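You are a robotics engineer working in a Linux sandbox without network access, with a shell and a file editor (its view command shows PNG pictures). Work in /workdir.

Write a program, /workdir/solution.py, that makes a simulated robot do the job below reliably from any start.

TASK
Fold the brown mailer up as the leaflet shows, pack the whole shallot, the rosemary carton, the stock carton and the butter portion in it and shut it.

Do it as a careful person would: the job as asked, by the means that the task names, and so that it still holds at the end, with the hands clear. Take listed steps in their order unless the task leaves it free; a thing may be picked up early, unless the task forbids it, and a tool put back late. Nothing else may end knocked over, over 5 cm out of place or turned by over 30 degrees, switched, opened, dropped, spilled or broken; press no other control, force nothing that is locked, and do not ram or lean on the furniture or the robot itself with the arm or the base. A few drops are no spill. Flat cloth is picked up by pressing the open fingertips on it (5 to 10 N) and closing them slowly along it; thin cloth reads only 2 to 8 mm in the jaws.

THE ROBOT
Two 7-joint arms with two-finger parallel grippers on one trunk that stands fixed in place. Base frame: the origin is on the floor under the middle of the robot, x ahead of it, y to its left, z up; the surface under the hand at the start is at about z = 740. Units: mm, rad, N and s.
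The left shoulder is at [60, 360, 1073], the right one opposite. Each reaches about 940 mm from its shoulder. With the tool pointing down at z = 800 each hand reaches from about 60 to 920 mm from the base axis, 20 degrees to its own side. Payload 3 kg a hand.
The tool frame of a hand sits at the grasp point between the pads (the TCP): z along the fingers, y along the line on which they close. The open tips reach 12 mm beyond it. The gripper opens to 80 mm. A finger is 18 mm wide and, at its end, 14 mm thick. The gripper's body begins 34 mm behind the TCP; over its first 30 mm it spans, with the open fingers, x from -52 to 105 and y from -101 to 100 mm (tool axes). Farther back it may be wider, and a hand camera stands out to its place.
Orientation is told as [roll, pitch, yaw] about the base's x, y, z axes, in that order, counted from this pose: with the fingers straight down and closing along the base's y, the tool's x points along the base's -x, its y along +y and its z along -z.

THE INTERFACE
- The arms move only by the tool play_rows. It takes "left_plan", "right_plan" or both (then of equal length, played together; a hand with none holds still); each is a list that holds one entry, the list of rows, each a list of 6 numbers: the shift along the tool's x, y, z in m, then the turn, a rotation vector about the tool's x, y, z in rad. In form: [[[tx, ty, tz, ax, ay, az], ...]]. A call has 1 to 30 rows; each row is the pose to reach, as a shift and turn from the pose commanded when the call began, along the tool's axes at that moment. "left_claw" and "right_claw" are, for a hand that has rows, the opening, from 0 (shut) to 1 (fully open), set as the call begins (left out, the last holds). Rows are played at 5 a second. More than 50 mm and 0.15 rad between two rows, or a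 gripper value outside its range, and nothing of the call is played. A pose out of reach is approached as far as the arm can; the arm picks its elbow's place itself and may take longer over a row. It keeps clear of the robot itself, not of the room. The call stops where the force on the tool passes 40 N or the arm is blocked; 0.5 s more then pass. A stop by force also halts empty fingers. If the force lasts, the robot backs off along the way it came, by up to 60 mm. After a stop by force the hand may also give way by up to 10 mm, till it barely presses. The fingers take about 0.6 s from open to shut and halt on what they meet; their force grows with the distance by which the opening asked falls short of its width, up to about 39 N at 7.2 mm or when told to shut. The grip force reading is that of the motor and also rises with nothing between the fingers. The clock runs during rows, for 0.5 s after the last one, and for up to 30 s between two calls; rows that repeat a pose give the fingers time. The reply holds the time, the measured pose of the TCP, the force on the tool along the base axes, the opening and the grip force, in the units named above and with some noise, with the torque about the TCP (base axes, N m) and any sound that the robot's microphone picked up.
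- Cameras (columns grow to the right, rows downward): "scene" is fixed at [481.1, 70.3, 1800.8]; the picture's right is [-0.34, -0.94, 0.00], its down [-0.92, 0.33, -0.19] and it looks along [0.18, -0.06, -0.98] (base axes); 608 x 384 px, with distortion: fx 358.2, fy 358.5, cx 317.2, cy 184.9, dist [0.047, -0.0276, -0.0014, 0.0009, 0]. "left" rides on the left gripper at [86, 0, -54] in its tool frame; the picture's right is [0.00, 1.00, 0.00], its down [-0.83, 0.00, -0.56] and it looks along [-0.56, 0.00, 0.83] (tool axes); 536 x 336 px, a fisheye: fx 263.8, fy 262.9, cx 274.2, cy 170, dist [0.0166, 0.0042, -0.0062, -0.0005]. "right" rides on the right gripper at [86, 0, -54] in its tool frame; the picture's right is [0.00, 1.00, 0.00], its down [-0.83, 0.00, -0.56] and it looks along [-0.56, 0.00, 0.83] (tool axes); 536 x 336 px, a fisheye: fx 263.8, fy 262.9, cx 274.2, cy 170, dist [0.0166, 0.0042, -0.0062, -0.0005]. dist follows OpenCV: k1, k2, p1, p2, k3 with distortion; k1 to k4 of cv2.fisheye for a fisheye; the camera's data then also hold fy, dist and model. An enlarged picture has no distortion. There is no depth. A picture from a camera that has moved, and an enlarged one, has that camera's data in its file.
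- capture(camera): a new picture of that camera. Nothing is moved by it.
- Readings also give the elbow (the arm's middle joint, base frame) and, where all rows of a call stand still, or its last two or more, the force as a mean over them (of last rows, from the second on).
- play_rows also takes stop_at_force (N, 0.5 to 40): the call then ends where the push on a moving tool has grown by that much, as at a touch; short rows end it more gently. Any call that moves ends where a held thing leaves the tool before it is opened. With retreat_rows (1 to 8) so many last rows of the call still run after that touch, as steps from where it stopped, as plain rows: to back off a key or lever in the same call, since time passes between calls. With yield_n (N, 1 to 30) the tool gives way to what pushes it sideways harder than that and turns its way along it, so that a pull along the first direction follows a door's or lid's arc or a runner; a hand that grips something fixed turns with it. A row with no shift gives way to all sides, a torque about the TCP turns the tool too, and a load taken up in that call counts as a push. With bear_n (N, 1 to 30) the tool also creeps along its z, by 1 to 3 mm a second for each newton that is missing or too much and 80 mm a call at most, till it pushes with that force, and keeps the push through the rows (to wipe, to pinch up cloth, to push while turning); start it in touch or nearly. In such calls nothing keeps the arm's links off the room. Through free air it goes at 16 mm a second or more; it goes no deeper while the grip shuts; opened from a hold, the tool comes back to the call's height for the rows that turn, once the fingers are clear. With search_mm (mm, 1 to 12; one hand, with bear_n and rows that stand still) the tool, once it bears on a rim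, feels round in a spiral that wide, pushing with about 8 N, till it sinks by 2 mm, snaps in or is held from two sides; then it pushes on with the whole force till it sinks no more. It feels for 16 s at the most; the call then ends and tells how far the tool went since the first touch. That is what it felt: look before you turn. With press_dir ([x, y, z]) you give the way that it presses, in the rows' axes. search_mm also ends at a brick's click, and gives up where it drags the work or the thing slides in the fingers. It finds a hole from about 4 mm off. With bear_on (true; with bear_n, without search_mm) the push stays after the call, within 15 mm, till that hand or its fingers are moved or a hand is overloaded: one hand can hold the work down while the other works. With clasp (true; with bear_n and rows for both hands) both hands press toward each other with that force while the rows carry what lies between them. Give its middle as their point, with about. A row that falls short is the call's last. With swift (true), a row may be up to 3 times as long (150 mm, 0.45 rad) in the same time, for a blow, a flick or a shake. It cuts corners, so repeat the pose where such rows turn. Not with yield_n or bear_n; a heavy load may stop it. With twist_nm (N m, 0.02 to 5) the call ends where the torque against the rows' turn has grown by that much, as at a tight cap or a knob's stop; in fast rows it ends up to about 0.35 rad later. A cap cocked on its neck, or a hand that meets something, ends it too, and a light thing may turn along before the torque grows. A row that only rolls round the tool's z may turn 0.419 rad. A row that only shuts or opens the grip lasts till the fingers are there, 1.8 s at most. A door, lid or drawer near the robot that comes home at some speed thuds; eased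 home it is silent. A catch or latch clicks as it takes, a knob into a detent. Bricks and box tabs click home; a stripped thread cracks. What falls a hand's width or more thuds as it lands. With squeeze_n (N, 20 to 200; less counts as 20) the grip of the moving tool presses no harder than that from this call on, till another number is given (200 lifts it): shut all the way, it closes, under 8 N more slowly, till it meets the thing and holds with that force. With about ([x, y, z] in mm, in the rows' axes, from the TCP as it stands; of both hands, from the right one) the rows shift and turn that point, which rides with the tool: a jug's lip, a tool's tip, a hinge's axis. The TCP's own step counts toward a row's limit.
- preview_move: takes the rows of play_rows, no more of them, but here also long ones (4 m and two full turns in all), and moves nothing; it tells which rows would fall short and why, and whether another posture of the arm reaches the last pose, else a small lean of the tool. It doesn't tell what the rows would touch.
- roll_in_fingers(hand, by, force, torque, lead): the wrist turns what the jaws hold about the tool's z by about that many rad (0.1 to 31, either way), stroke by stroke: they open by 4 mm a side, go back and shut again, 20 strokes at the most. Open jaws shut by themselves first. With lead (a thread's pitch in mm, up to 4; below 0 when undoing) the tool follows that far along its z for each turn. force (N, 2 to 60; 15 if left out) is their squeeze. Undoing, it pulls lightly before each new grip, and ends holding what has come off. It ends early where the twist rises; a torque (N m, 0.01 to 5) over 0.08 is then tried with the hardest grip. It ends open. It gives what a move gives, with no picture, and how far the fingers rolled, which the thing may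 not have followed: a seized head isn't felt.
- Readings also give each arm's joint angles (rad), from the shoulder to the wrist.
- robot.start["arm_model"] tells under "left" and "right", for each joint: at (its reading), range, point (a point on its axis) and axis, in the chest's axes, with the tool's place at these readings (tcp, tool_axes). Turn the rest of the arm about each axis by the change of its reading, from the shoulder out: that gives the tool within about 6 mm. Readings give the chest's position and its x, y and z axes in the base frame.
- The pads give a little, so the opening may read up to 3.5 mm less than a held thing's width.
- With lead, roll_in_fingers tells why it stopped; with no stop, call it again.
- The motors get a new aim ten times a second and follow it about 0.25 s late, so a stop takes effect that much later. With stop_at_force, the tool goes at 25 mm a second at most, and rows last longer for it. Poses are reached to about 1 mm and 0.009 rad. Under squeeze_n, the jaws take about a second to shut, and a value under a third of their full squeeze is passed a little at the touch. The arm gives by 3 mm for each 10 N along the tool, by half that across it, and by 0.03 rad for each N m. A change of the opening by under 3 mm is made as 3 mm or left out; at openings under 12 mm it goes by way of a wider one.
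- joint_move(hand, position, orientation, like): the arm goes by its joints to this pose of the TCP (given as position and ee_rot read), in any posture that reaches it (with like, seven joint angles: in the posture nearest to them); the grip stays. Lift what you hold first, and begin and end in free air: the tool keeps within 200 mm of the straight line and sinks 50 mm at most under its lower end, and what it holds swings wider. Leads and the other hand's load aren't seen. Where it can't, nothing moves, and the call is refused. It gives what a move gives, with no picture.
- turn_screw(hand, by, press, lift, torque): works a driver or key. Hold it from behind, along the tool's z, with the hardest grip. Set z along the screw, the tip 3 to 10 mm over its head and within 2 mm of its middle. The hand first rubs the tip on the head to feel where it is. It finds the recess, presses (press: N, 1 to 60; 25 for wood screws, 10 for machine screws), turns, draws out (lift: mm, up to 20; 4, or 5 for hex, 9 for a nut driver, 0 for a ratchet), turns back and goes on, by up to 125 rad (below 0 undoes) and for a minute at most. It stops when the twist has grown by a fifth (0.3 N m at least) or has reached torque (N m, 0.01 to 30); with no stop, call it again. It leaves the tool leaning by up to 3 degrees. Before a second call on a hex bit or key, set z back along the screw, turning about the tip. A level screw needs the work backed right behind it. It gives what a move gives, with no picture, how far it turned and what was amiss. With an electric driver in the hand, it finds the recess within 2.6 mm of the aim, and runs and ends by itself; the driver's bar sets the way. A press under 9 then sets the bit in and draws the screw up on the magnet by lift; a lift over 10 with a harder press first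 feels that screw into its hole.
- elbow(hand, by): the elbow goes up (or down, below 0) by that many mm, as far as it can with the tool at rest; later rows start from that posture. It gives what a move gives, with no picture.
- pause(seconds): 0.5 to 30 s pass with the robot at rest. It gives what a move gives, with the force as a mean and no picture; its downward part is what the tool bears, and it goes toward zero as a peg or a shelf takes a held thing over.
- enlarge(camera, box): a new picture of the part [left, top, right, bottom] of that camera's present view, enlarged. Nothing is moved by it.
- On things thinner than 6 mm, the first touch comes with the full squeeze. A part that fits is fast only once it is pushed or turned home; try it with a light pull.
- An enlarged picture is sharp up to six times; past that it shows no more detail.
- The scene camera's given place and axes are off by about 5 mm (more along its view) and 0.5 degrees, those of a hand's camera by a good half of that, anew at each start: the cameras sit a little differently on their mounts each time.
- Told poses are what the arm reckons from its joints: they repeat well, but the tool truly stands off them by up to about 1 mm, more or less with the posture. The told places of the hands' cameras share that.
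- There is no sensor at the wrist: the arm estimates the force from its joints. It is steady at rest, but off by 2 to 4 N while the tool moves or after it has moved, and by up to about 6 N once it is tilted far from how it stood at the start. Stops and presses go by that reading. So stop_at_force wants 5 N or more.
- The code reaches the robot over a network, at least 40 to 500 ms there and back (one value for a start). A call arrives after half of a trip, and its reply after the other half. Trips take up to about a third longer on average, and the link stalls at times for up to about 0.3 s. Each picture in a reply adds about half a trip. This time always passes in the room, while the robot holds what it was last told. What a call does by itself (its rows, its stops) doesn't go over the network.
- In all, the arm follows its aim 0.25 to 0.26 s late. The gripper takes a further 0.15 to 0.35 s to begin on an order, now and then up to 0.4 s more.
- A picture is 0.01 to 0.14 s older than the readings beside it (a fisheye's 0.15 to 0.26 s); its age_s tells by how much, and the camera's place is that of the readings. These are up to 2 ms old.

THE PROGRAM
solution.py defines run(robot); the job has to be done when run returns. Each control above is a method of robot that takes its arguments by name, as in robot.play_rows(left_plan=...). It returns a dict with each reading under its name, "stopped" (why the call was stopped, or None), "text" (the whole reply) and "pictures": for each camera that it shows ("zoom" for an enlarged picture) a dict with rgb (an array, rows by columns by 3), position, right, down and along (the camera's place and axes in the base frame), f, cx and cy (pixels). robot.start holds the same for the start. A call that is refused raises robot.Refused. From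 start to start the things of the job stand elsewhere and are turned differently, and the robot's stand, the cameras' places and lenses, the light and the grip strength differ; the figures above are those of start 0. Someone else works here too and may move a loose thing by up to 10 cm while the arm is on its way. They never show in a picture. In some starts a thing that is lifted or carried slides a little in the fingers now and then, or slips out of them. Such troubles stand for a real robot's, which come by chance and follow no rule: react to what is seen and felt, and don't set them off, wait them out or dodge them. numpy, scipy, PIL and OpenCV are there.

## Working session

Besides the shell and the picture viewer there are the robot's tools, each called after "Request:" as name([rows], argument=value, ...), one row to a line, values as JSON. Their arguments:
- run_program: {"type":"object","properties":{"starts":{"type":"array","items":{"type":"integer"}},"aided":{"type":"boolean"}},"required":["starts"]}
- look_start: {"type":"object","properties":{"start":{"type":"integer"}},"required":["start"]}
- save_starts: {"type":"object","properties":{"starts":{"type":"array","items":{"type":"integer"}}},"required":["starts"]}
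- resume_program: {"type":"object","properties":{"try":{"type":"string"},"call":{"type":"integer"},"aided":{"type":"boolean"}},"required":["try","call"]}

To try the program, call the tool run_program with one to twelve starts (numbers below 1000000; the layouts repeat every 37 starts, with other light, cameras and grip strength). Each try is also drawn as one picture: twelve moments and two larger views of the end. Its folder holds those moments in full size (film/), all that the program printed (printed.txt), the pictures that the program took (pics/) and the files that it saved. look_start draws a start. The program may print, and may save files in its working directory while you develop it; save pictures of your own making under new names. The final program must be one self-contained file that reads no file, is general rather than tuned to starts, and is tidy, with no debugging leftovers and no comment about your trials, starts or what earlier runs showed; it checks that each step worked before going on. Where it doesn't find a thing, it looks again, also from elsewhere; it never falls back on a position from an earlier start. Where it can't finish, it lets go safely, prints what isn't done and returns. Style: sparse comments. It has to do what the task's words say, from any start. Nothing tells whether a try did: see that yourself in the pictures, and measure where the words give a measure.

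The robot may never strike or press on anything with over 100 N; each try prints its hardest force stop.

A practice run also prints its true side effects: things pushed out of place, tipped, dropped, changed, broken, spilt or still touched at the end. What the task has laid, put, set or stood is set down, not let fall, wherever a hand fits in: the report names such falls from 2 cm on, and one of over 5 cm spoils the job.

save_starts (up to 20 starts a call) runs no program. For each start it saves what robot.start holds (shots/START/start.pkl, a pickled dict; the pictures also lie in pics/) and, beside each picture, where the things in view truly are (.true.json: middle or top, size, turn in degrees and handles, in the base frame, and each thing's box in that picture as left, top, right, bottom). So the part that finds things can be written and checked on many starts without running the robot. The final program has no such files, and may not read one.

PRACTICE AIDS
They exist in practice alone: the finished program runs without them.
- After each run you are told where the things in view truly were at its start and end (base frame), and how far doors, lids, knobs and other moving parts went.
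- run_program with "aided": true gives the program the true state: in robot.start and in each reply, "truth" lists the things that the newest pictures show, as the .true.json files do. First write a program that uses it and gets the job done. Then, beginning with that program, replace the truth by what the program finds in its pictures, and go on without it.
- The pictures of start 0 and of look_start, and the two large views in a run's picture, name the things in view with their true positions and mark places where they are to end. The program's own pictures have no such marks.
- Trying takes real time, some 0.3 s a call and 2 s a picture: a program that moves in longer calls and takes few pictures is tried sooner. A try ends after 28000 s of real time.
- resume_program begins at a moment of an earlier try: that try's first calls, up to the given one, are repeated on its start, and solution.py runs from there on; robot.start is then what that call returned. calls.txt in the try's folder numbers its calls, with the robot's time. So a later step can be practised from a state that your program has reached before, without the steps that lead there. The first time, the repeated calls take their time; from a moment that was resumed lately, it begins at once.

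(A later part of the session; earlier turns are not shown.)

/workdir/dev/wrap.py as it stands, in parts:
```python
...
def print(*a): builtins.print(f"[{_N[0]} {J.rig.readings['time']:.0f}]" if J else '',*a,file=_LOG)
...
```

```bash
cd /workdir; cat src/e_plan.py; sed -n 1,300p src/f_job.py
```

```text
# Planning: which hand does what, in which posture.


class Planner:
    def __init__(self, hands, room):
        self.hands, self.room = hands, room
        self.relief = room.relief()
        self.foiled = []
        self.x = min(480.0, room.depth - 262)
        reach = block(self.x - 50, self.x + 60, -420, 420, TABLE + 30, TABLE + 30, 10)
        self.y = min((0, -12, 12, -24, 24), key=lambda y: room.clashes(self.relief, reach + [0, y, 0]))

    def bench(self, hand):
        """Where the mailer lies while this hand raises the back wall."""
        return on_table(self.x, 120 * hand.side, 90 + 90 * hand.side)

    def centre(self):
        return on_table(self.x + 5, self.y, -90)

    def options(self, hand, poses, opening):
        """The swivels at which the hand can pass the poses, each with the joints' slack and route."""
        cloud = np.r_[BODY, fingers(opening)]
        if any(self.room.clashes(self.relief, moved(T, cloud)) for T in poses):
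            return []
        return [(swivel, hand.arm.slack(route), route) for swivel, route in hand.arm.routes(poses, SWIVELS)]

    def front(self, M):
        """How to raise the front wall: the pushing hand, its u and facing, and the pressing arm's swivel."""
        plans = []
        for hand in self.hands:
            for u in (-38, 38):
                for presser_swivel, presser_slack, (_, pressing) in self.options(
                        hand.other, M @ [presser(u, 15, 110), presser(u, 15, 0)], 80):
                    bones = hand.other.arm.bones(pressing)
                    for facing in (0, 180):
                        for swivel, slack, route in self.options(hand, M @ ploughing(u, facing), 0):
                            gap = min(arm_gap(bones, hand.arm.bones(q)) for q in route)
                            score = min(slack, presser_slack, gap / 3, 22) - (swivel + presser_swivel) / 100
                            wound = abs(route[0, 6] + 45) / 100
                            plans.append((score - wound, (hand, u, facing, presser_swivel)))
        score, plan = max(plans, key=lambda entry: entry[0], default=(0, None))
        return plan if score > 5 else None

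    def shove(self, M, distance):
        """How both hands push the flat blank toward its lid: for each its u, facing and swivel."""
        plans = []
        for s in (-1, 1):
            plan, score = {}, np.inf
            for hand in self.hands:
                u = 210 * s * hand.side
                ways = [(slack, facing, swivel, route) for facing in (0, 90, 180, 270)
                        for swivel, slack, route in self.options(
                            hand, M @ [pusher(u, facing, v, z) for v, z in ((-80, 90), (-75, 0), (distance - 65, 0))], 0)]
                plan[hand] = (u, *max(ways, key=lambda way: min(way[0], 25) - way[2] / 100, default=(0, 0, 0, None)))
                score = min(score, plan[hand][1])
            if score:
                gap = min(arm_gap(*[hand.arm.bones(plan[hand][4][k]) for hand in self.hands]) for k in range(3))
                plans.append((min(score, gap / 3), {hand: (u, facing, swivel) for hand, (u, _, facing, swivel, _) in plan.items()}))
        score, plan = max(plans, key=lambda entry: entry[0], default=(0, None))
        return plan if score > 4 else None

    def ways(self, M, goal):
        """Places for the blank from M to the goal: it is turned where there is room all round."""
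        pivot = pose([0, 95, 0])
        start, end = (M @ pivot)[:2, 3], (goal @ pivot)[:2, 3]
        spot = min(self.room.depth - 312, 520), 0
        change = wrap(yaw_of(goal) - yaw_of(M))
        for corner in (start, (start[0], 0)):
            for yaw in yaw_of(M) + np.array([change, change - 360 * np.sign(change)]):
                if abs(yaw - yaw_of(M)) < 230:
                    keys = [(*point, yaw_of(M)) for point in (start, corner, spot)] + [(*spot, yaw), (*end, yaw)]
                    yield [M] + [on_table(*key) @ inv(pivot) for key in steps(keys, 12)]

    def drag(self, M, front_angle):
        """How to bring the blank to a bench: the dragging hand, its side, the places, the bench's hand."""
        plans = []
        rim = MAILER.rim({'x': 0, 'y': 0, 'yaw': 0, 'front': 88})[0] - [0, 0, TABLE]
        for folder in self.hands:
            for places in self.ways(M, self.bench(folder)):
                brushes = sum(self.room.clashes(self.relief, moved(place, rim)) for place in places[2:])
                length = sum(apart(A, B)[1] for A, B in zip(places, places[1:]))
                for hand in self.hands:
                    for s in (-1, 1):
                        grip = front_grip(s, front_angle)
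                        poses = [M @ hover(grip, 170), M @ grip, *dragging(s, places, 60)]
                        for _, slack, _ in self.options(hand, poses, 32):
                            score = min(slack, 20) - brushes / 5 - length / 60 + (hand is folder) / 2
                            plans.append((score, (hand, s, places, folder)))
        return max(plans, key=lambda entry: entry[0], default=(0, None))[1]

    def clashes(self, relief, T, opening):
        """How much of a hand at T is in the way of things; a pose that has been foiled before counts too."""
        foiled = any(max(apart(T, other)) < 12 for other in self.foiled)
        return self.room.clashes(relief, moved(T, np.r_[BODY, fingers(opening)])) + 3 * foiled

    def grasp(self, item, relief, offset=0, onward=None):
        """The best way to take an item and go on to the onward poses: its cost, the hand, the pose and the opening."""
        plans = []
        for hand in [hand for hand in self.hands if hand.side * item['y'] > -120]:
            for T in grips(item, offset):
                poses = hand.arm.errand(T, onward(hand) if onward else [])
                slack = max([hand.arm.slack(route) for _, route in hand.arm.routes(poses, (0, 30))], default=0)
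                cost = abs(wrap(yaw_of(T @ pose(0, DOWN)) + 20 * hand.side)) / 180 + 2 * (slack < 12)
                cost += max(0, -hand.side * item['y']) / 10
                for spare in (22, 12) * int(slack > 1):
                    opening = item['size'][1] + spare
                    plans.append((cost + self.clashes(relief, poses[2], opening) - spare / 50, hand, T, opening))
        return min(plans, key=lambda entry: entry[0], default=(np.inf, None, None, None))

    def placing(self, hand, spot, relief):
        """The easier way round for the hand to set what it holds on the spot: how easy it is, and the pose."""
        plans = []
        for half in (0, 180):
            T = frame_of({**spot, 'yaw': spot['yaw'] + half}) @ hand.grasp
            route = hand.arm.route(direct(hand.arm.aloft(hand.aim, 85), up(T, 60)) + [T], hand.joints())
            ease = min(hand.arm.slack(route), 5) - apart(T, hand.aim)[1] / 90
            plans.append((ease - 5 * self.clashes(relief, T, spot['size'][1] + 14), T))
        return max(plans, key=lambda entry: entry[0])

    def free_spot(self, item, hand, relief, needed, offset, onward):
        """The nearest place on the hand's side where the item is out of the way and easy to take again."""
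        spots = grid(range(380, 790, 12), np.arange(340, 620, 12) * hand.side, (0, 90))
        cost = norm(spots[:, :2] - [item['x'], item['y']], axis=1) + 0.6 * np.abs(spots[:, 0] - 500) + spots[:, 2]
        taken = needed | ~self.room.bare | (relief > 0)
        relief = cv2.dilate(relief, np.ones((5, 5)))
        for x, y, yaw in spots[np.argsort(cost)]:
            spot = {**item, 'x': x, 'y': y, 'yaw': -yaw * hand.side}
            if (not taken[self.room.draw([footprint(spot, 10)])].any()
                    and not self.clashes(relief, grips(spot, offset)[0], item['size'][1] + 12)
                    and self.placing(hand, spot, relief)[0] > 0 and self.grasp(spot, relief, offset, onward)[0] < 0.5):
                return spot
        raise Failed('there is no free spot on the table')


class Job:
    def __init__(self, robot):
        self.rig = Rig(robot)
        self.hands = self.rig.left, self.rig.right
        self.cameras = {name: Camera(name) for name in ('scene', 'left', 'right')}
        self.scene = self.box = self.room = self.planner = None
        self.items, self.begun, self.locked, self.bending = {}, set(), [], []
        self.lead = self.rig.right
        self.swivels = 0, 20

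    def steps(self):
        """Each step with its name."""
        yield 'find the mailer and the groceries', self.survey
        yield 'raise the front wall', self.raise_front
        yield 'raise the back wall', self.raise_back
        for first in (True, False):
            for ear in ('front ear', 'back ear'):
                yield f'fold in a {ear}', lambda ear=ear, first=first: self.fold_ear(ear, self.worker(first))
        for first in (False, True):
            yield 'roll and lock a side wall', lambda first=first: self.fold_side(self.worker(first))
        for name in PACKING:
            yield f'pack the {name}', lambda name=name: self.pack(name)
        yield 'crease the tuck flap', self.crease_flap
        yield 'fold in the lid wings', self.crease_wings
        yield 'shut the lid', self.shut

    def attempt(self, step, tries=5):
        for remaining in reversed(range(tries)):
            self.rig.patience = 3
            try:
                return step()
            except Failed as trouble:
                print(f'Trouble: {trouble}')
                self.rig.patience = 0
                self.withdraw()
                if not remaining:
                    raise
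                if self.planner:
                    self.try_to(self.observe, *self.bending)

    @staticmethod
    def try_to(action, *arguments):
        try:
            action(*arguments)
        except Failed as trouble:
            print(f'Trouble: {trouble}')
            return False
        return True

    @property
    def M(self):
        return frame_of(self.box)

    def angle(self, name):
        return self.box.get(name, 0.0)

    def fixed(self, name):
        """Whether a locked side wall holds this crease."""
        return bool(self.locked) if name in ('front', 'back') else name[0] != 'wing' and name[1] in self.locked

    def work(self, paths, **options):
        """Moves hands along poses given in the mailer's frame."""
        return self.rig.move({hand: self.M @ np.array(path) for hand, path in paths.items()}, **options)

    def both(self, path_of, **options):
        """Moves both hands, each on its own side of the centred mailer."""
        self.work({hand: path_of(-hand.side) for hand in self.hands}, **options)

    def rest(self, hand, opening=80):
        hand.travel(above(470, 320 * hand.side, 280, -60 * hand.side, -18), opening, self.swivels)

    def stand_aside(self, hand):
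        hand.travel(above(340, 580 * hand.side, 310, -60 * hand.side, -20), 80, (0, 20))

    def withdraw(self):
        """Lets go of everything and brings the hands to rest."""
        self.rig.pause(0.5)
        for hand in self.hands:
            self.try_to(self.back_off, hand)
        for hand in sorted(self.hands, key=lambda hand: hand.side * hand.aim[1, 3]):
            self.try_to(self.rest, hand)

    def back_off(self, hand):
        if hand.holds in GOODS and hand.width() > 12:
            self.set_down(hand, self.items[hand.holds])
        hand.holds = None
        if hand.aim[2, 3] < TABLE + 250:
            hand.move(up(hand.aim, 6), speed=3)
            if 1 < hand.width() < 60:
                hand.grip(hand.width() + (8 if hand.width() > 25 else 20), squeeze_n=200)
            hand.move(back(hand.aim, 70 if hand.aim[2, 2] < -0.5 else 130), speed=15)
        hand.rise(310 if self.box and self.angle('back') else 200)

    # Looking

    def view(self, name):
        return View(self.cameras[name], self.rig.call('capture', camera=name)['pictures'][name])

    def zoom(self, points, margin):
        uv = self.scene.project(np.reshape(points, (-1, 3)))
        size = np.array(self.scene.rgb.shape[1::-1])
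        box = np.r_[np.clip(uv.min(0) - margin / 3, 0, size - 40), np.clip(uv.max(0) + margin / 3, 40, size)]
        reply = self.rig.call('enlarge', camera='scene', box=box.astype(int).tolist())
        return View(self.cameras['scene'], reply['pictures']['zoom'])

    def sweep(self, x, y, height, yaw, pitch):
        self.rig.move({hand: above(x, y * hand.side, height, yaw * hand.side, pitch) for hand in self.hands}, hold=1)
        return [self.view(hand.name) for hand in self.hands]

    def survey(self):
        views = self.sweep(430, 360, 320, 0, 25)
        self.scene = self.view('scene')
        views.append(self.scene)
        box = search(MAILER, {'x': 540, 'y': 0, 'yaw': 0}, views, 'card', 320, 10, range(0, 360, 6))
        close = self.zoom(MAILER.rim(box), 60)
        views += self.sweep(540, 260, 270, -90, 10) + self.sweep(640, 230, 260, -165, 0)
        box, _, share, count = fit(MAILER, box, {'x': 50, 'y': 50, 'yaw': 20}, views + [close],
                                   reaches=(30, 20, 12, 8, 5, 3, 2.5), calibrate=True)
        if share < 0.85 or count < 400:
            raise Failed('the mailer was not found')
        self.box = box
        self.items = {name: find_item(name, views) for name in GOODS}
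        for name, item in self.items.items():
            self.items[name] = item or self.find(name)
        self.room = Room(views, box, self.items.values())
        self.planner = Planner(self.hands, self.room)

    def find(self, name):
        """Looks for a grocery all over the table, from one place after another."""
        views = []
        for places in (((430, 360, 320, 0, 25), (620, 440, 320, -30, 10)), ((400, 480, 320, -70, 25),)):
            for place in places:
                views += self.sweep(*place) + [self.view('scene')]
            item = find_item(name, views)
            if item:
                return item
        raise Failed(f'the {name} was not found')

    def observe(self, *unsure):
        """Updates the mailer's place and creases; the unsure ones may stand anyhow. Tells how far it has moved."""
        views = [self.view(hand.name) for hand in self.hands]
        for wide in (False, True):
            box = dict(self.box)
            if wide:
                views.append(self.zoom(MAILER.rim(box), 130))
                box = search(MAILER, box, views, 'card', 140, 7, range(-60, 61, 4))
            doubt = {'x': 15, 'y': 15, 'yaw': 6}
            if unsure:
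                box = fit(MAILER, box, doubt, views)[0]
            for name in unsure:
                box[name] = scan(box, name, range(0, 79 if name in ('front', 'back') else 103, 6), views)
            doubt.update({name: 5 for name in PANELS if name in unsure or box.get(name) and not self.fixed(name)})
            box, spread, share, count = fit(MAILER, box, doubt, views)
            if share > 0.8 and count > 60 and max(spread['x'], spread['y'], 3 * spread['yaw']) < 2:
                distance, angle = apart(self.M, frame_of(box))
                self.box = box
                return distance + 3 * angle
        raise Failed('the mailer is not seen clearly')

    def confirm(self, *unsure):
        if self.observe(*unsure) > 20:
            raise Failed('the mailer has moved')

    def check(self, name, expected, least):
        self.box[name] = expected
        self.observe(name)
        if self.angle(name) < least:
            raise Failed(f'the crease {name} stands at {self.angle(name):.0f} degrees')

    # The groceries

    def relief(self, without):
        height = self.room.relief([item for name, item in self.items.items() if name != without])
        points = np.r_[MAILER.face(self.box), MAILER.rim(self.box)[1]]
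        np.maximum.at(height, tuple(self.room.cells(points).T), points[:, 2] - TABLE)
        return height

    def grasp(self, name, *aims):
        return self.planner.grasp(self.items[name], self.relief(name), *aims)

    def pick(self, name, offset=0, onward=None):
        """Takes a grocery, looking again just before the fingers go down. Tells by which hand."""
        looked = None
        for _ in range(6):
            _, hand, T, opening = self.grasp(name, offset, onward)
            if hand is None or self.within(self.items[name]):
                self.items[name] = self.find(name)
                raise Failed(f'the {name} is out of reach')
            if looked and looked[0] is hand and max(apart(T, looked[1])) < 12:
                break
            if self.crosses(hand, T):
                self.stand_aside(hand.other)
            hand.travel(hand.arm.errand(T, onward(hand) if onward else []), opening)
            item = self.items[name]
            seen = find_item(name, [self.view(hand.name)], item['x'], item['y'], 170)
            self.items[name], looked = seen or self.find(name), seen and (hand, T)
        else:
            raise Failed(f'the {name} does not stay put')
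        hand.move(hand.arm.aloft(T, 60), opening=opening)
        low = hand.arm.aloft(T, 0)
        low = up(low, max(0, TABLE + 2.5 - moved(low, fingers(opening))[:, 2].min()))
        if hand.move(low, speed=5, hold=1, stop_at_force=7):
            self.planner.foiled.append(low)
            raise Failed(f'the hand met something beside the {name}')
        hand.grip(0, 6, squeeze_n=20)
        if abs(hand.width() + 1 - self.items[name]['size'][1]) > 5:
            raise Failed(f'missed the {name}')
        hand.holds, hand.grasp = name, inv(frame_of(self.items[name])) @ T
        return hand

    @staticmethod
    def crosses(hand, T):
        return hand.side * (T[1, 3] - hand.other.aim[1, 3]) < 450

    def carry(self, hand, goal):
        """Carries the held grocery to a place over the goal, as low as what lies between allows."""
        relief = self.relief(hand.holds)
        length, width, _ = self.items[hand.holds]['size']
        cloud = np.r_[BODY, fingers(width), block(-length / 2 - 20, length / 2 + 20, -width / 2, width / 2, 22, 36, 8)]
        for height in (45, 65, 85, 120, 160, 320):
            ends = hand.arm.aloft(hand.aim, height), up(goal, TABLE + height - goal[2, 3])
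            if not any(self.room.clashes(relief, moved(T, cloud)) for T in direct(*ends, 16)):
                break
        hand.move(direct(*ends), speed=35)

    def set_down(self, hand, spot):
        T = self.planner.placing(hand, spot, self.relief(hand.holds))[1]
        if apart(hand.aim, T)[0] > 15:
            self.carry(hand, T)
        hand.move(T, speed=5, stop_at_force=7)
        self.items[hand.holds] = spot
        self.release(hand, 14)

    @staticmethod
    def release(hand, spare):
        hand.holds = None
        hand.grip(hand.width() + spare, 3, squeeze_n=200)
        hand.move(up(hand.aim, 95), hold=1)

    def clear_way(self, places):
        """Parks the groceries that lie where the mailer and the hands will pass."""
        needed = self.needed(places)
        while True:
            names = [name for name, item in self.items.items() if needed[self.room.draw([footprint(item)])].any()]
            if not names:
                return
            self.attempt(lambda: self.park(min(names, key=lambda name: self.grasp(name)[0]), needed))

    def needed(self, places):
        outline = cv2.convexHull(np.concatenate([moved(M, EXTENT)[:, :2] for M in places]).astype(np.float32))
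        return self.room.draw([outline[:, 0], rectangle(0, 1100, self.planner.y - 335, self.planner.y + 335),
                               rectangle(0, 335, -520, 520)])

    def park(self, name, needed):
        hand = self.pick(name)
        self.set_down(hand, self.planner.free_spot(self.items[name], hand, self.relief(name), needed, *self.aims(name)))
        self.rest(hand)

    def aims(self, name):
        """How far off its middle a grocery is held for packing, and the poses that a hand then has to pass."""
        offset, M = PACKING[name][3], self.M if self.locked else self.planner.centre()
        return offset, lambda hand: M @ [beside_box(hand.side), *[over_place(name, z, offset) for z in (105, 21)]]

    def pack(self, name):
        self.let_go()
        self.swivels = 0, 20
        self.centre()
        hand, spots = self.lead, {}
        if name in self.begun:
            spots = self.look_inside(hand)
        if name not in spots and not self.within(self.items[name]):
            if name in self.begun:
                self.rest(hand)
            self.begun.add(name)
            hand = self.put_in(name)
            spots = self.look_inside(hand)
            if name not in spots:
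                raise Failed(f'the {name} is not in the mailer')
        for _ in range(3):
            if any([self.nudge(hand, covered) for covered in spots.values()]):
                spots = self.look_inside(hand)
        self.rest(hand)
        del self.items[name]

    def within(self, item):
        return bool(self.locked) and (np.abs(moved(inv(self.M), [item['x'], item['y'], 0])[:2]) < (100, 69)).all()

    def put_in(self, name):
        u, v, _, offset, slide = PACKING[name]
        if self.grasp(name, *self.aims(name))[0] > self.grasp(name)[0] + 1:
            self.park(name, self.needed([self.M]))
        hand = self.pick(name, *self.aims(name))
        self.carry(hand, self.M @ beside_box(hand.side))
        self.work({hand: beside_box(hand.side)}, hold=1)
        seen = self.in_hand(hand)
        if abs(seen - offset) > 9:
            raise Failed(f'the {name} has slid in the fingers')
```

```bash
cd /workdir; sed -n 300,790p src/f_job.py
```

```text
        def over(z, slid=False):
            return over_place(name, z, max(seen, v - 13), slid)
        self.work({hand: [pose([0, -50 - v + slide, 0]) @ over(105), over(105)]}, hold=1)
        self.confirm()
        if self.work({hand: [over(92), over(72)]}, speed=5, stop_at_force=7):
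            raise Failed(f'the {name} met a wall')
        self.work({hand: over(45)}, speed=15)
        if not self.work({hand: over(21)}, speed=4, stop_at_force=7) and slide:
            self.work({hand: over(21, True)}, speed=4, hold=1)
        self.release(hand, 7)
        self.work({hand: [tip(u, -65, 115, 270), tip(u, -65, 290, 270)]})
        return hand

    def look_inside(self, hand):
        """The groceries seen in the mailer, each with the spots that it covers."""
        hand.travel(self.M @ [tip(0, 10, 290, 270), tip(0, -20, 25, 270)], 80, (0, 20))
        view = self.view(hand.name)
        cells = grid(range(-98, 99, 2), range(-66, 67, 2), [24])
        spots = {name: cells[view.read(view.solid(name), moved(self.M, cells)) > 0.5, :2] for name in self.begun}
        return {name: covered for name, covered in spots.items() if 4 * len(covered) > 0.2 * np.prod(GOODS[name][:2])}

    def nudge(self, hand, covered):
        """Slides a grocery away from where the tuck flap and the wings go in, if it lies there."""
        low, high = np.percentile(covered, (1, 99), 0)
        shift = np.maximum((-83, -54) - low, 0) + np.minimum((83, 99) - high, 0)
        if np.abs(shift).max() < 6.5:
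            return False
        u, v = np.clip(covered.mean(0), (-75, -50), (75, 12 - shift[1]))
        self.work({hand: [tip(u, -40, 290, 270), tip(u, v, 110, 270), tip(u, v, 66, 270)]}, opening=0)
        if self.work({hand: tip(u, v, 20, 270)}, speed=3, stop_at_force=5):
            hand.move(pose(self.M[:3, :2] @ shift) @ hand.aim, speed=2, bear_n=4)
            hand.aim = hand.at()
        hand.move(up(hand.aim, 90))
        self.work({hand: tip(u, -40, 290, 270)})
        return True

    def in_hand(self, hand):
        """How far off its middle the grocery is held, by where its near end is seen."""
        name = hand.holds
        lines = grid(range(-10, 85), (-4, 0, 4), [11 if name == 'shallot' else 24]).reshape(-1, 3, 3)
        view, points = self.view(hand.name), moved(hand.at(), lines)
        table = np.convolve(view.shows(points, 'table').all(1), np.ones(8))[:len(lines)]
        shown = view.shows(points, name) & (np.maximum.accumulate(table) < 8)[:, None]
        if shown.sum() < 9:
            raise Failed(f'the {name} is not seen in the hand')
        return GOODS[name][0] / 2 - np.percentile(lines[shown, 0], 99)

    # The front and back walls

    def raise_front(self):
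        self.bending = ['front']
        if self.angle('front') > 40:
            return
        for distance in range(0, 240, 40):
            M = self.M @ pose([0, distance, 0])
            plan = self.planner.front(M)
            drag = plan and self.planner.drag(M, 55)
            shove = drag and distance and self.planner.shove(self.M, distance)
            if drag and (shove or not distance):
                break
        else:
            raise Failed('the front wall is out of reach')
        self.clear_way([self.M] + drag[2][:25])
        if shove:
            self.shove(shove, distance)
            plan = self.planner.front(self.M) or plan
        hand, u, facing, swivel = plan
        self.stand_aside(hand)
        hand.other.travel(self.M @ [presser(u, 15, 110), presser(u, 15, 0)], 80, [swivel])
        self.work({hand.other: presser(u, 15, 14)}, hold=2)
        hand.other.press(self.M @ presser(u, 15, -3.5), self.M[:3, :3] @ [0, 3, 17])
        hand.travel(self.M @ ploughing(u, facing), 0)
        self.confirm()
        if self.angle('front') < 12:
            self.lift_edge(hand, u, facing)
        self.work({hand: [pusher(u, facing, -142, 20), pusher(u, facing, -140, 4)]}, speed=10, hold=1)
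        self.work({hand: [plough(u, facing, angle) for angle in range(15, 96, 4)]})
        self.rig.pause(10)
        self.work({hand: [plough(u, facing, angle) for angle in (85, 75, 65)]
                   + [pusher(u, facing, -124, 45, 12), pusher(u, facing, -130, 110)]}, speed=15)
        self.work({hand.other: [presser(u, 15, 20), presser(u, 60, 130)]}, hold=1)
        self.check('front', 55, 40)
        self.withdraw()

    def lift_edge(self, hand, u, facing):
        """Lifts the flat front wall by the friction of a fingertip on its edge, so that it stays a little open."""
        self.work({hand: [pusher(u, facing, -145, 25), pusher(u, facing, -139, 8)]}, speed=15)
        self.work({hand: pusher(u, facing, -139, 2.5)}, speed=2, hold=2)
        floor = 0.7 + hand.aim[2, 3] - hand.at()[2, 3]
        self.work({hand: [pusher(u, facing, -139, floor), pusher(u, facing, -137, floor)]}, speed=2, hold=1)
        width = 63 - hand.feel(self.M @ pusher(u, facing, -132, floor), self.M[:3, 1], 3)
        arc = [(-69 - (width - 3 - 0.3 * min(angle, 6)) * cos(angle), floor + width * sin(angle))
               for angle in range(2, 41, 2)]
        self.work({hand: [pusher(u, facing, v, z) for v, z in arc]}, hold=1)
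        self.work({hand: pusher(u, facing, -150, 45)}, speed=10)

    def shove(self, plan, distance):
        def move(*points, **options):
            self.work({hand: [pusher(u, facing, v, z) for v, z in points]
                       for hand, (u, facing, _) in plan.items()}, **options)
        for hand, (u, facing, swivel) in plan.items():
            hand.travel(self.M @ [pusher(u, facing, -80, 90), pusher(u, facing, distance - 65, 0)], 0, [swivel])
        self.confirm()
        move((-75, 20), (-75, 0.8), speed=10, hold=1)
        move((distance - 65, 0.8), speed=8)
        move((distance - 80, 10), (distance - 80, 130), hold=1)
        self.box = placed_at(self.box, self.M @ pose([0, distance, 0]))
        self.confirm()
        self.withdraw()

    def slope(self):
        """The angle at which the front wall is gripped: any lower, the hand would meet the table."""
        return max(self.angle('front'), 53)

    def pinch(self, hand, grip_at, onward, height=170, swivels=SWIVELS):
        """Takes the front wall between the fingers."""
        start = grip_at(self.slope())
        hand.travel([self.M @ hover(start, height), self.M @ start, *onward], 32, swivels)
        self.work({hand: hover(start, 140)}, hold=1)
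        self.confirm()
        grip = grip_at(self.slope())
        self.work({hand: back(grip, 40)}, opening=32 + 2.2 * (self.slope() - self.angle('front')))
        self.work({hand: grip}, speed=12, hold=1)
        hand.grip(0, 5, squeeze_n=200)
        if not 1.5 < hand.width() < 6:
            raise Failed('missed the front wall')
        hand.holds, self.box['front'] = 'mailer', self.slope()

    def unpinch(self, hand, grip_at, angle):
        self.work({hand: grip_at(angle)}, speed=5, spin=4)
        self.box['front'], hand.holds = angle, None
        hand.grip(26, 3)
        self.work({hand: hover(grip_at(angle), 140)}, hold=1)

    def drag(self, hand, s, places):
        """Slides the pinched mailer through the places, with its front wall upright."""
        grip = front_grip(s, 88)
        self.work({hand: [front_grip(s, angle) for angle in np.linspace(self.angle('front'), 88, 4)]}, spin=5)
        shift = inv(places[0]) @ self.M
        try:
            hand.move([up(M @ blend(shift, np.eye(4), t) @ grip, 3) for M, t in zip(places, np.linspace(0, 1, len(places)))]
                      + [places[-1] @ grip], speed=18, spin=4.5, hold=1)
        finally:
            self.box = placed_at(self.box, hand.aim @ inv(grip))

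    def near(self, goal, distance, angle):
        return np.less(apart(self.M, goal), (distance, angle)).all()

    def raise_back(self):
        self.bending = ['front', 'back']
        hand = self.lead.other
        if not self.near(self.planner.bench(hand), 20, 7):
            plan = self.planner.drag(self.M, self.slope())
            if not plan:
                raise Failed('the mailer cannot be brought within reach')
            dragger, s, places, hand = plan
            self.lead = hand.other
            self.clear_way(places[:25])
            self.stand_aside(dragger.other)
            self.pinch(dragger, lambda angle: front_grip(s, angle), dragging(s, places, 60),
                       320 if self.angle('back') else 170)
            self.drag(dragger, s, places)
            self.unpinch(dragger, lambda angle: front_grip(s, angle), 60)
            self.observe('front')
            self.withdraw()
            if not self.near(self.planner.bench(hand), 20, 7):
                raise Failed('the mailer has not followed the hand')
        s, helper = hand.side, hand.other

        def swing(*keys):
            self.work({hand: [hinged(s, *key) for key in steps(keys, 5)]}, speed=12, spin=4.6)
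        self.pinch(hand, lambda angle: front_grip(s, angle),
                   self.M @ [hinged(s, 45, 55, 4), hinged(s, 138, 15, 7), hinged(s, 0, 70, 0), hinged(s, 0, 127, 0)])
        if self.angle('back') < 50:
            self.work({hand: front_grip(s, 55)}, speed=5, spin=4)
            if self.angle('back') < 20:
                helper.travel(self.M @ [presser(0, 308, 120), presser(0, 308, 0)], 80, (0, 20))
                self.box['front'] = 55
                self.confirm()
                self.work({helper: presser(0, 308, 12)})
                self.work({helper: presser(0, 308, -4)}, speed=2, hold=1)
            swing((0, 55, 0), (10, 60, 2), (20, 65, 4), (45, 55, 4), (70, 28, 4), (87, 12, 7))
            if self.angle('back') < 20:
                self.work({helper: [presser(0, 310, 20), presser(0, 370, 140)]})
            self.stand_aside(helper)
            self.box['back'] = 30
            swing((87, 12, 7), (110, 15, 7), (125, 15, 7), (138, 15, 7))
            self.rig.pause(12)
            swing((138, 15, 7), (110, 15, 6), (85, 20, 3), (60, 30, 0), (30, 45, 0), (0, 70, 0))
        swing((0, 70, 0), (0, 100, 0), (0, 127, 0))
        self.rig.pause(12)
        swing((0, 127, 0), (0, 100, 0), (0, 75, 0))
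        self.unpinch(hand, lambda angle: front_grip(s, angle), 75)
        self.check('back', 64, 50)

    # The side walls

    def worker(self, first):
        return self.lead.other if first else self.lead

    def centre(self):
        """Turns and slides the mailer to the middle, with its front toward the robot."""
        goal, hand = self.planner.centre(), self.lead
        if self.near(goal, 22, 7):
            return
        s = -hand.side
        self.let_go()
        self.stand_aside(hand.other)
        hand.rise(320)
        places = direct(self.M, goal, 12)
        self.pinch(hand, lambda angle: front_grip(s, angle), dragging(s, places, 75), 320)
        rest = self.angle('front')
        self.drag(hand, s, places)
        self.unpinch(hand, lambda angle: front_grip(s, angle), rest)
        self.rest(hand.other)
        self.observe()
        if not self.near(goal, 22, 7):
            raise Failed('the mailer has not followed the hand')

    def hold(self, hand):
        """Has this hand hold the front wall upright and press the mailer onto the table."""
        self.swivels = SWIVELS
        self.centre()
        if not hand.holds:
            self.let_go()
            self.rest(hand.other)
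            self.pinch(hand, lambda angle: front_hold(-hand.side, angle), [], swivels=[60])
            self.box['front'] = 90
            self.work({hand: front_hold(-hand.side, 90)}, speed=5, spin=4)
            self.work({hand: up(front_hold(-hand.side, 90), -7)}, speed=2, hold=1)
            self.confirm()

    def let_go(self):
        for hand in self.hands:
            if hand.holds:
                self.work({hand: front_hold(-hand.side, 90)}, speed=4)
                self.unpinch(hand, lambda angle: front_hold(-hand.side, angle), 90 if self.locked else 76)
                self.rest(hand)

    def fold_ear(self, kind, hand):
        s = -hand.side
        ear = kind, s
        self.bending = [ear]
        self.hold(hand.other)
        wall = self.angle(PANELS[ear][0])

        def outward(angle, gap, u, z):
            return pose([s * u, 0, z]) @ behind_ear(ear, wall, angle, gap)
        path = [behind_ear(ear, wall, angle) for angle in np.linspace(0, 140 if kind == 'front ear' else 135, 19)]
        hand.travel(self.M @ [outward(0, 10, 110, 110), *path[::3]], 0)
        self.work({hand: outward(0, 10, 35, 8)})
        self.work({hand: outward(0, 10, 0, 0)}, speed=20)
        self.work({hand: path}, speed=8)
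        self.rig.pause(10)
        self.work({hand: [behind_ear(ear, wall, angle) for angle in range(125, 59, -10)] + [outward(60, 0, 60, 50)]},
                  speed=15)
        self.rest(hand)
        self.check(ear, 82, 62)

    def fold_side(self, hand):
        s, holder = -hand.side, hand.other
        outer, top, inner = [(part, s) for part in ('outer', 'top', 'inner')]
        if s in self.locked:
            return
        self.bending = [outer, top, inner]
        self.centre()
        if self.angle(outer) < 35 and self.angle(inner) < 25:
            self.raise_side(hand, s)
        if self.locked:
            self.hold(holder)
        else:
            self.press_ears(holder)
        if hand.aim[2, 3] > TABLE + 150:
            hand.travel(self.M @ [straddle(s, 230, 150, 18), roll(s, 63), roll(s, 135)], STRADDLE)
        if self.angle(inner) < 25:
            self.work({hand: side_arc(s, 52, 70, 90, 105, 116)}, speed=10, hold=1)
            path = [roll(s, angle) for angle in range(63, 136, 3)]
        else:
            path = [fold(outer, angle) @ roll(s, 130) for angle in np.linspace(max(self.angle(outer), 50) - 90, 0, 12)]
            self.work({hand: back(path[0], 60)})
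        self.box.update({top: 50, inner: 50})
        self.work({hand: path}, speed=2, hold=1)
        self.lock_side(hand, s)
        if not holder.holds:
            self.work({holder: [on_wall(-s, 94, 10), on_wall(-s, 230, 60)]}, speed=25)
            self.rest(holder)
        self.rest(hand)
        self.observe()

    def raise_side(self, hand, s):
        """Creases a side by swinging it up, and lets it spring back."""
        outer, top, inner = [(part, s) for part in ('outer', 'top', 'inner')]
        self.hold(hand.other)
        hand.travel(self.M @ [straddle(s, 262, 130, 8), straddle(s, 236, 14, 8), *side_arc(s, 25, 116), roll(s, 135)],
                    STRADDLE)
        u, _, z = moved(np.linalg.multi_dot([fold(part, self.angle(part)) for part in (outer, top, inner)]), [s * 239, 0, 0])
        if z < 24:
            self.lift_side(hand, s)
        else:
            self.work({hand: [straddle(s, s * u + 20, z + 40, 8), straddle(s, s * u + 10, z - 11, 8),
                              straddle(s, s * u - 4, z - 9, 12)]}, speed=12)
        # The front wall leans out a little, or its ear would pin the side down.
        slant = front_hold(-s, 86.5 if self.locked else 80)
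        self.work({hand.other: [slant, up(slant, -7)]}, speed=3, hold=1)
        self.box.update({outer: 47, top: 30})
        self.work({hand: side_arc(s, 25, 35, 50, 70, 90, 105, 116)}, speed=6, hold=6)
        self.work({hand.other: up(front_hold(-s, 90), -7)}, speed=3)
        self.work({hand: side_arc(s, 105, 90, 70, 52)}, speed=15, hold=1)
        self.observe(outer, top)
        if self.angle(outer) < 35:
            raise Failed('the side has slipped off the finger')

    def lift_side(self, hand, s):
        """Lifts the box to get a finger to the side's edge."""
        def held(angle, z):
            return up(front_hold(-s, angle), z)
        if self.locked:
            lift = [held(90, 2), held(90, 23), held(89, 15), held(88, 7), held(86.5, 0)]
        else:
            lift = [held(75, 3), held(72, 42), held(74, 28), held(77, 14), held(80, 0)]
        self.work({hand.other: [held(90, 0)] + lift[:2]}, speed=10, hold=1)
        self.work({hand: [straddle(s, 262, 90, 8), straddle(s, 250, 14, 8)]}, opening=STRADDLE)
        self.work({hand: straddle(s, 236, 14, 8)}, speed=3, hold=1)
        self.work({hand: [straddle(s, *key) for key in ((234, 17, 10), (230, 22, 13), (223, 29, 18))],
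                   hand.other: lift[2:]}, speed=4, spin=3, hold=1)

    def press_ears(self, hand):
        """Holds the front and the back wall upright at once, by a finger on each one's ear."""
        s = -hand.side
        self.let_go()
        hand.travel(self.M @ [on_wall(s, 220, 60), on_wall(s, 94, -10)], 80, (0, 20))
        self.confirm()
        self.work({hand: [on_wall(s, 150, 14), on_wall(s, 94, 7)]})
        for z, opening in np.linspace((0, 80), (-9.5, 44), 7):
            self.work({hand: on_wall(s, 94, z)}, speed=2, opening=opening, hold=1)

    def lock_side(self, hand, s):
        """Squeezes the double wall together and presses it down until its tabs click."""
        def move(*points, **options):
            self.work({hand: [tip(s * u, -5, z, 270, s * lean) for u, z, lean in points]}, **{'speed': 2, **options})
        clicks = self.rig.clicks
        try:
            for u, z, opening in ((102, 33, 36), (102, 30, 26), (101, 27, 18)):
                move((u, z, 0), opening=opening, hold=2)
            for _ in range(4):
                # The tabs catch on the floor: rocking the wall frees them.
                move((99, 28, -7), spin=2.3, opening=22, hold=1)
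                move((102, 28, -7), speed=1, opening=15, hold=1)
                move((104, 28, -7), speed=1, opening=0, hold=2)
                if hand.width() > 13:
                    move((102, 28, 2), (104, 29, 11), spin=1.15, hold=3)
                move((105, 27, 0), spin=2.3, hold=1)
                if hand.width() > 13:
                    continue
                hand.grip(14, 2)
                move((105, 25, 0))
                hand.grip(6.5, 5)
                unloaded = hand.read('wrist_force')[2]
                for z in np.arange(21, 9, -1.5):
                    if self.rig.clicks < clicks + 2 and hand.read('wrist_force')[2] - unloaded < 24:
                        move((105, z, 0), hold=3)
                self.rig.pause(2 if self.rig.clicks > clicks + 1 else 8)
                move((105, 23, 0), speed=4)
                if self.rig.clicks > clicks:
                    break
            else:
                raise Failed('the tabs have not clicked')
        finally:
            if self.rig.clicks > clicks:
                self.locked.append(s)
                self.bending = []
                self.box.update({('outer', s): 90, ('top', s): 81, ('inner', s): 99, ('front ear', s): 90,
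                                 ('back ear', s): 90, 'front': 90, 'back': 89})
        hand.grip(28, 3)
        move((105, 120, 0), speed=45)

    # The lid

    def lid(self):
        return lid_frame(self.angle('lid') + self.angle('back') - 89.5)

    def beside(self, hand, opening):
        hand.travel(self.M @ lid_frame(0) @ from_side(-hand.side, 260, 270, -10), opening, [15])

    def crease_flap(self):
        self.bending = ['flap']
        self.centre()
        hand = self.lead.other
        s = -hand.side
        self.rest(hand.other)
        self.beside(hand, 32)
        self.confirm()
        lid, start = self.lid(), self.angle('flap')
        self.work({hand: lid @ back(flap_grip(s, start), 90)})
        self.work({hand: lid @ flap_grip(s, start)}, speed=20, hold=1)
        hand.grip(0, 5)
        if not 1.5 < hand.width() < 6:
            raise Failed('missed the tuck flap')
        self.work({hand: [lid @ flap_grip(s, angle, 2.5) for angle in np.linspace(start, 100, 17)]})
        self.rig.pause(3)
        self.work({hand: [lid @ flap_grip(s, angle, 1) for angle in np.linspace(95, 55, 7)]})
        self.work({hand: lid @ flap_grip(s, 55)}, opening=24, hold=3)
        self.work({hand: lid @ back(flap_grip(s, 55), 110)})
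        self.beside(hand, 32)
        self.check('flap', 55, 40)

    def crease_wings(self):
        wings = self.bending = [('wing', s) for s in (-1, 1)]
        self.centre()
        for hand in self.hands:
            self.beside(hand, 32)
        self.confirm()
        lid = self.lid()
        start = {s: self.angle(('wing', s)) for s in (-1, 1)}
        if min(start.values()) < 40:
            self.open_wings(lid, {s: min(angle, 50) for s, angle in start.items()})
        # Caged between the lid and a finger, the wings are bent far enough to stay square.
        self.both(lambda s: lid @ wing_cage(s, 150, 32, 11), opening=32, hold=2)
        self.both(lambda s: lid @ wing_cage(s, 56, 32, 11), speed=6, hold=1)
        self.both(lambda s: lid @ wing_cage(s, 56, 20, 1), opening=20, hold=4)
        self.rig.pause(6)
        for opening in (36, 56, 76):
            self.both(lambda s: lid @ wing_cage(s, 56, opening, 1), speed=5, opening=opening)
        self.both(lambda s: lid @ [wing_cage(s, 70, 76, 5), wing_cage(s, 230, 76, 5)], hold=1)
        self.box.update({wing: 94 for wing in wings})
        self.observe(*wings)
        if min(map(self.angle, wings)) < 82:
            raise Failed('a wing stands out')

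    def open_wings(self, lid, start):
        """Bends the wings by their tips, then pushes them square with the palms."""
        self.both(lambda s: lid @ back(wing_grip(s, start[s]), 70), opening=32)
        self.both(lambda s: lid @ wing_grip(s, start[s]), speed=20, hold=1)
        self.both(lambda s: lid @ wing_grip(s, start[s]), opening=0, hold=4)
        if not all(1.5 < hand.width() < 6 for hand in self.hands):
            raise Failed('missed a wing')
        loose = {s: max(25, angle) for s, angle in start.items()}
        self.both(lambda s: [lid @ wing_grip(s, angle) for angle in np.linspace(start[s], 50, 15)])
        self.rig.pause(2)
        self.both(lambda s: [lid @ wing_grip(s, angle) for angle in np.linspace(50, loose[s], 6)])
        self.both(lambda s: lid @ wing_grip(s, loose[s]), opening=80, hold=3)
        self.both(lambda s: lid @ wing_palm(s, loose[s], 12), speed=15, hold=1)
        self.both(lambda s: [lid @ wing_palm(s, angle, gap) for angle, gap in np.linspace((loose[s], 0), (90, -1), 12)],
                  speed=7, hold=1)
        self.both(lambda s: lid @ wing_palm(s, 90, 90), speed=20)

    def shut(self):
        self.bending = ['lid']
        self.centre()
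        hand, helper = self.lead.other, self.lead
        s = -hand.side
        helper.travel(self.M @ [on_wall(-s, 220, 60), on_wall(-s, 104.5, 0)], 80, (0, 20))
        hand.rise(300)
        hand.travel(self.M @ [tip(s * 60, 30, 300, 90 - 90 * s), lid_frame(0) @ lid_cage(s, 55), on_lid(s, 80, 13)],
                    CAGE, (40, 60))
        self.confirm('lid')
        self.work({helper: [on_wall(-s, 150, 20), on_wall(-s, 104.5, 4)]})
        self.work({helper: on_wall(-s, 104.5, -5)}, speed=3, hold=1)
        start, flap = self.angle('lid') + self.angle('back') - 89.5, self.angle('flap')
        if start < 68:
            cage = lid_frame(start) @ lid_cage(s, flap)
            self.work({hand: [up(back(cage, 20), 40), back(cage, 20), back(cage, 6)]}, speed=20, hold=1)
            self.work({hand: [lid_frame(start) @ lid_cage(s, angle) for angle in np.linspace(flap, 110, 9)]}, speed=3)
            self.work({hand: [lid_frame(angle) @ lid_cage(s, 111) for angle in np.linspace(start, 72.5, 30)]}, speed=6)
            self.work({hand: [on_lid(s, 73.9, 23), on_lid(s, 77.9, 13)]}, speed=2, spin=2.3, hold=1)
        else:
            self.work({hand: up(on_lid(s, start, 0), 15)})
        self.work({hand: on_lid(s, 84.5, 0)}, speed=3, hold=1)
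        self.work({hand: on_lid(s, 91.7, 0)}, speed=2, hold=4)
        self.work({hand: up(on_lid(s, 90, 0), 130)}, speed=15)
        self.work({helper: [on_wall(-s, 104.5, 20), on_wall(-s, 230, 60)]}, speed=25)
        self.rest(hand)
        self.box['flap'] = 90
        self.check('lid', 89, 85)


def run(robot):
    job = Job(robot)
    todo = list(job.steps())
    while todo:
        if not job.try_to(job.attempt, todo[0][1]):
            print('Not done:', '; '.join(name for name, _ in todo))
            return
        todo.pop(0)
    job.withdraw()
    print('The mailer is folded, packed and shut.')
```

```bash
cd /workdir; ls runs/003_start0/pics/ | head -30; cat dev/build.py; cat dev/ed.py; cat dev/lg.sh
```

```text
000_left.json
000_left.png
000_right.json
000_right.png
000_scene.json
000_scene.png
001_zoom.json
001_zoom.png
002_zoom.json
002_zoom.png
003_zoom.json
003_zoom.png
004_zoom.json
004_zoom.png
005_zoom.json
005_zoom.png
006_zoom.json
006_zoom.png
007_zoom.json
007_zoom.png
"""build.py final | build.py UPTO [rundir step] [hookfile]"""
import sys,glob,pickle,zlib,base64,re,py_compile
s=''.join(open(f).read() for f in sorted(glob.glob('/workdir/src/[a-f]_*.py')))
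a=sys.argv[1:]
if a[0]!='final':
    hook=a.pop() if a[-1].endswith('.py') else None
    ck=''
    if len(a)>1:
        d=glob.glob('/workdir/runs/'+a[1]+'*')[0]; ck=open(f'{d}/ck{a[2]}.txt').read(); c=pickle.loads(zlib.decompress(base64.b64decode(ck))); print(d,'n',c['n'],'time',c['time'])
        for l in open(d+'/calls.txt'):
            if re.match(r'\s*(%d|%d|%d)\b'%(c['n']-1,c['n'],c['n']+1),l): print(l.strip()[:100])
    s+=open('/workdir/dev/wrap.py').read()+f'UPTO={a[0]}\nCK={ck!r}\n'+(open(hook).read() if hook else '')
open('/workdir/solution.py','w').write(s); py_compile.compile('/workdir/solution.py',doraise=True)
def sub(f,a,b,n=1):
    f={'a':'a_geom','b':'b_vision','c':'c_arms','d':'d_poses','e':'e_plan','f':'f_job'}[f]; f=f'/workdir/src/{f}.py'
    s=open(f).read(); assert s.count(a)>=1,(f,a); assert n==0 or s.count(a)==n,(f,a,s.count(a)); open(f,'w').write(s.replace(a,b))
def between(f,a,b,new):
    f={'a':'a_geom','b':'b_vision','c':'c_arms','d':'d_poses','e':'e_plan','f':'f_job'}[f]; f=f'/workdir/src/{f}.py'
    s=open(f).read(); assert s.count(a)==1,(f,a,s.count(a)); i=s.index(a); j=s.index(b,i+1) if b else len(s); open(f,'w').write(s[:i]+new+s[j:])
for f in /workdir/runs/$1_start*/log.txt; do echo "## $(basename $(dirname $f)) $(tail -1 $f | cut -c1-30)"; grep -E "Trouble|  ! |Error|File " $f | grep -v "heard: click" | sed -E 's/stops so far: [0-9]+, the hardest at //; s/the force on the tool passed its limit.*/OVER/' | cut -c1-${2:-170} | awk '{k=$0; sub(/^\[[^]]*\]/,"",k); if(!s[k]++)print}' | head -${3:-10}; done
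```

```bash
cd /workdir; python3 -c "
from PIL import Image
import glob
fs=sorted(glob.glob('runs/003_start0/pics/00*_zoom.png'))
ims=[Image.open(f).convert('RGB') for f in fs]
print([i.size for i in ims])
W=500
ims=[i.resize((W,int(i.size[1]*W/i.size[0]))) for i in ims]
H=max(i.size[1] for i in ims)
o=Image.new('RGB',(W*3,H*3))
for k,i in enumerate(ims): o.paste(i,((k%3)*W,(k//3)*H))
o.save('view/a.png')
"
```

```text
[(608, 384), (608, 384), (608, 384), (608, 384), (608, 384), (608, 384), (536, 536)]
```

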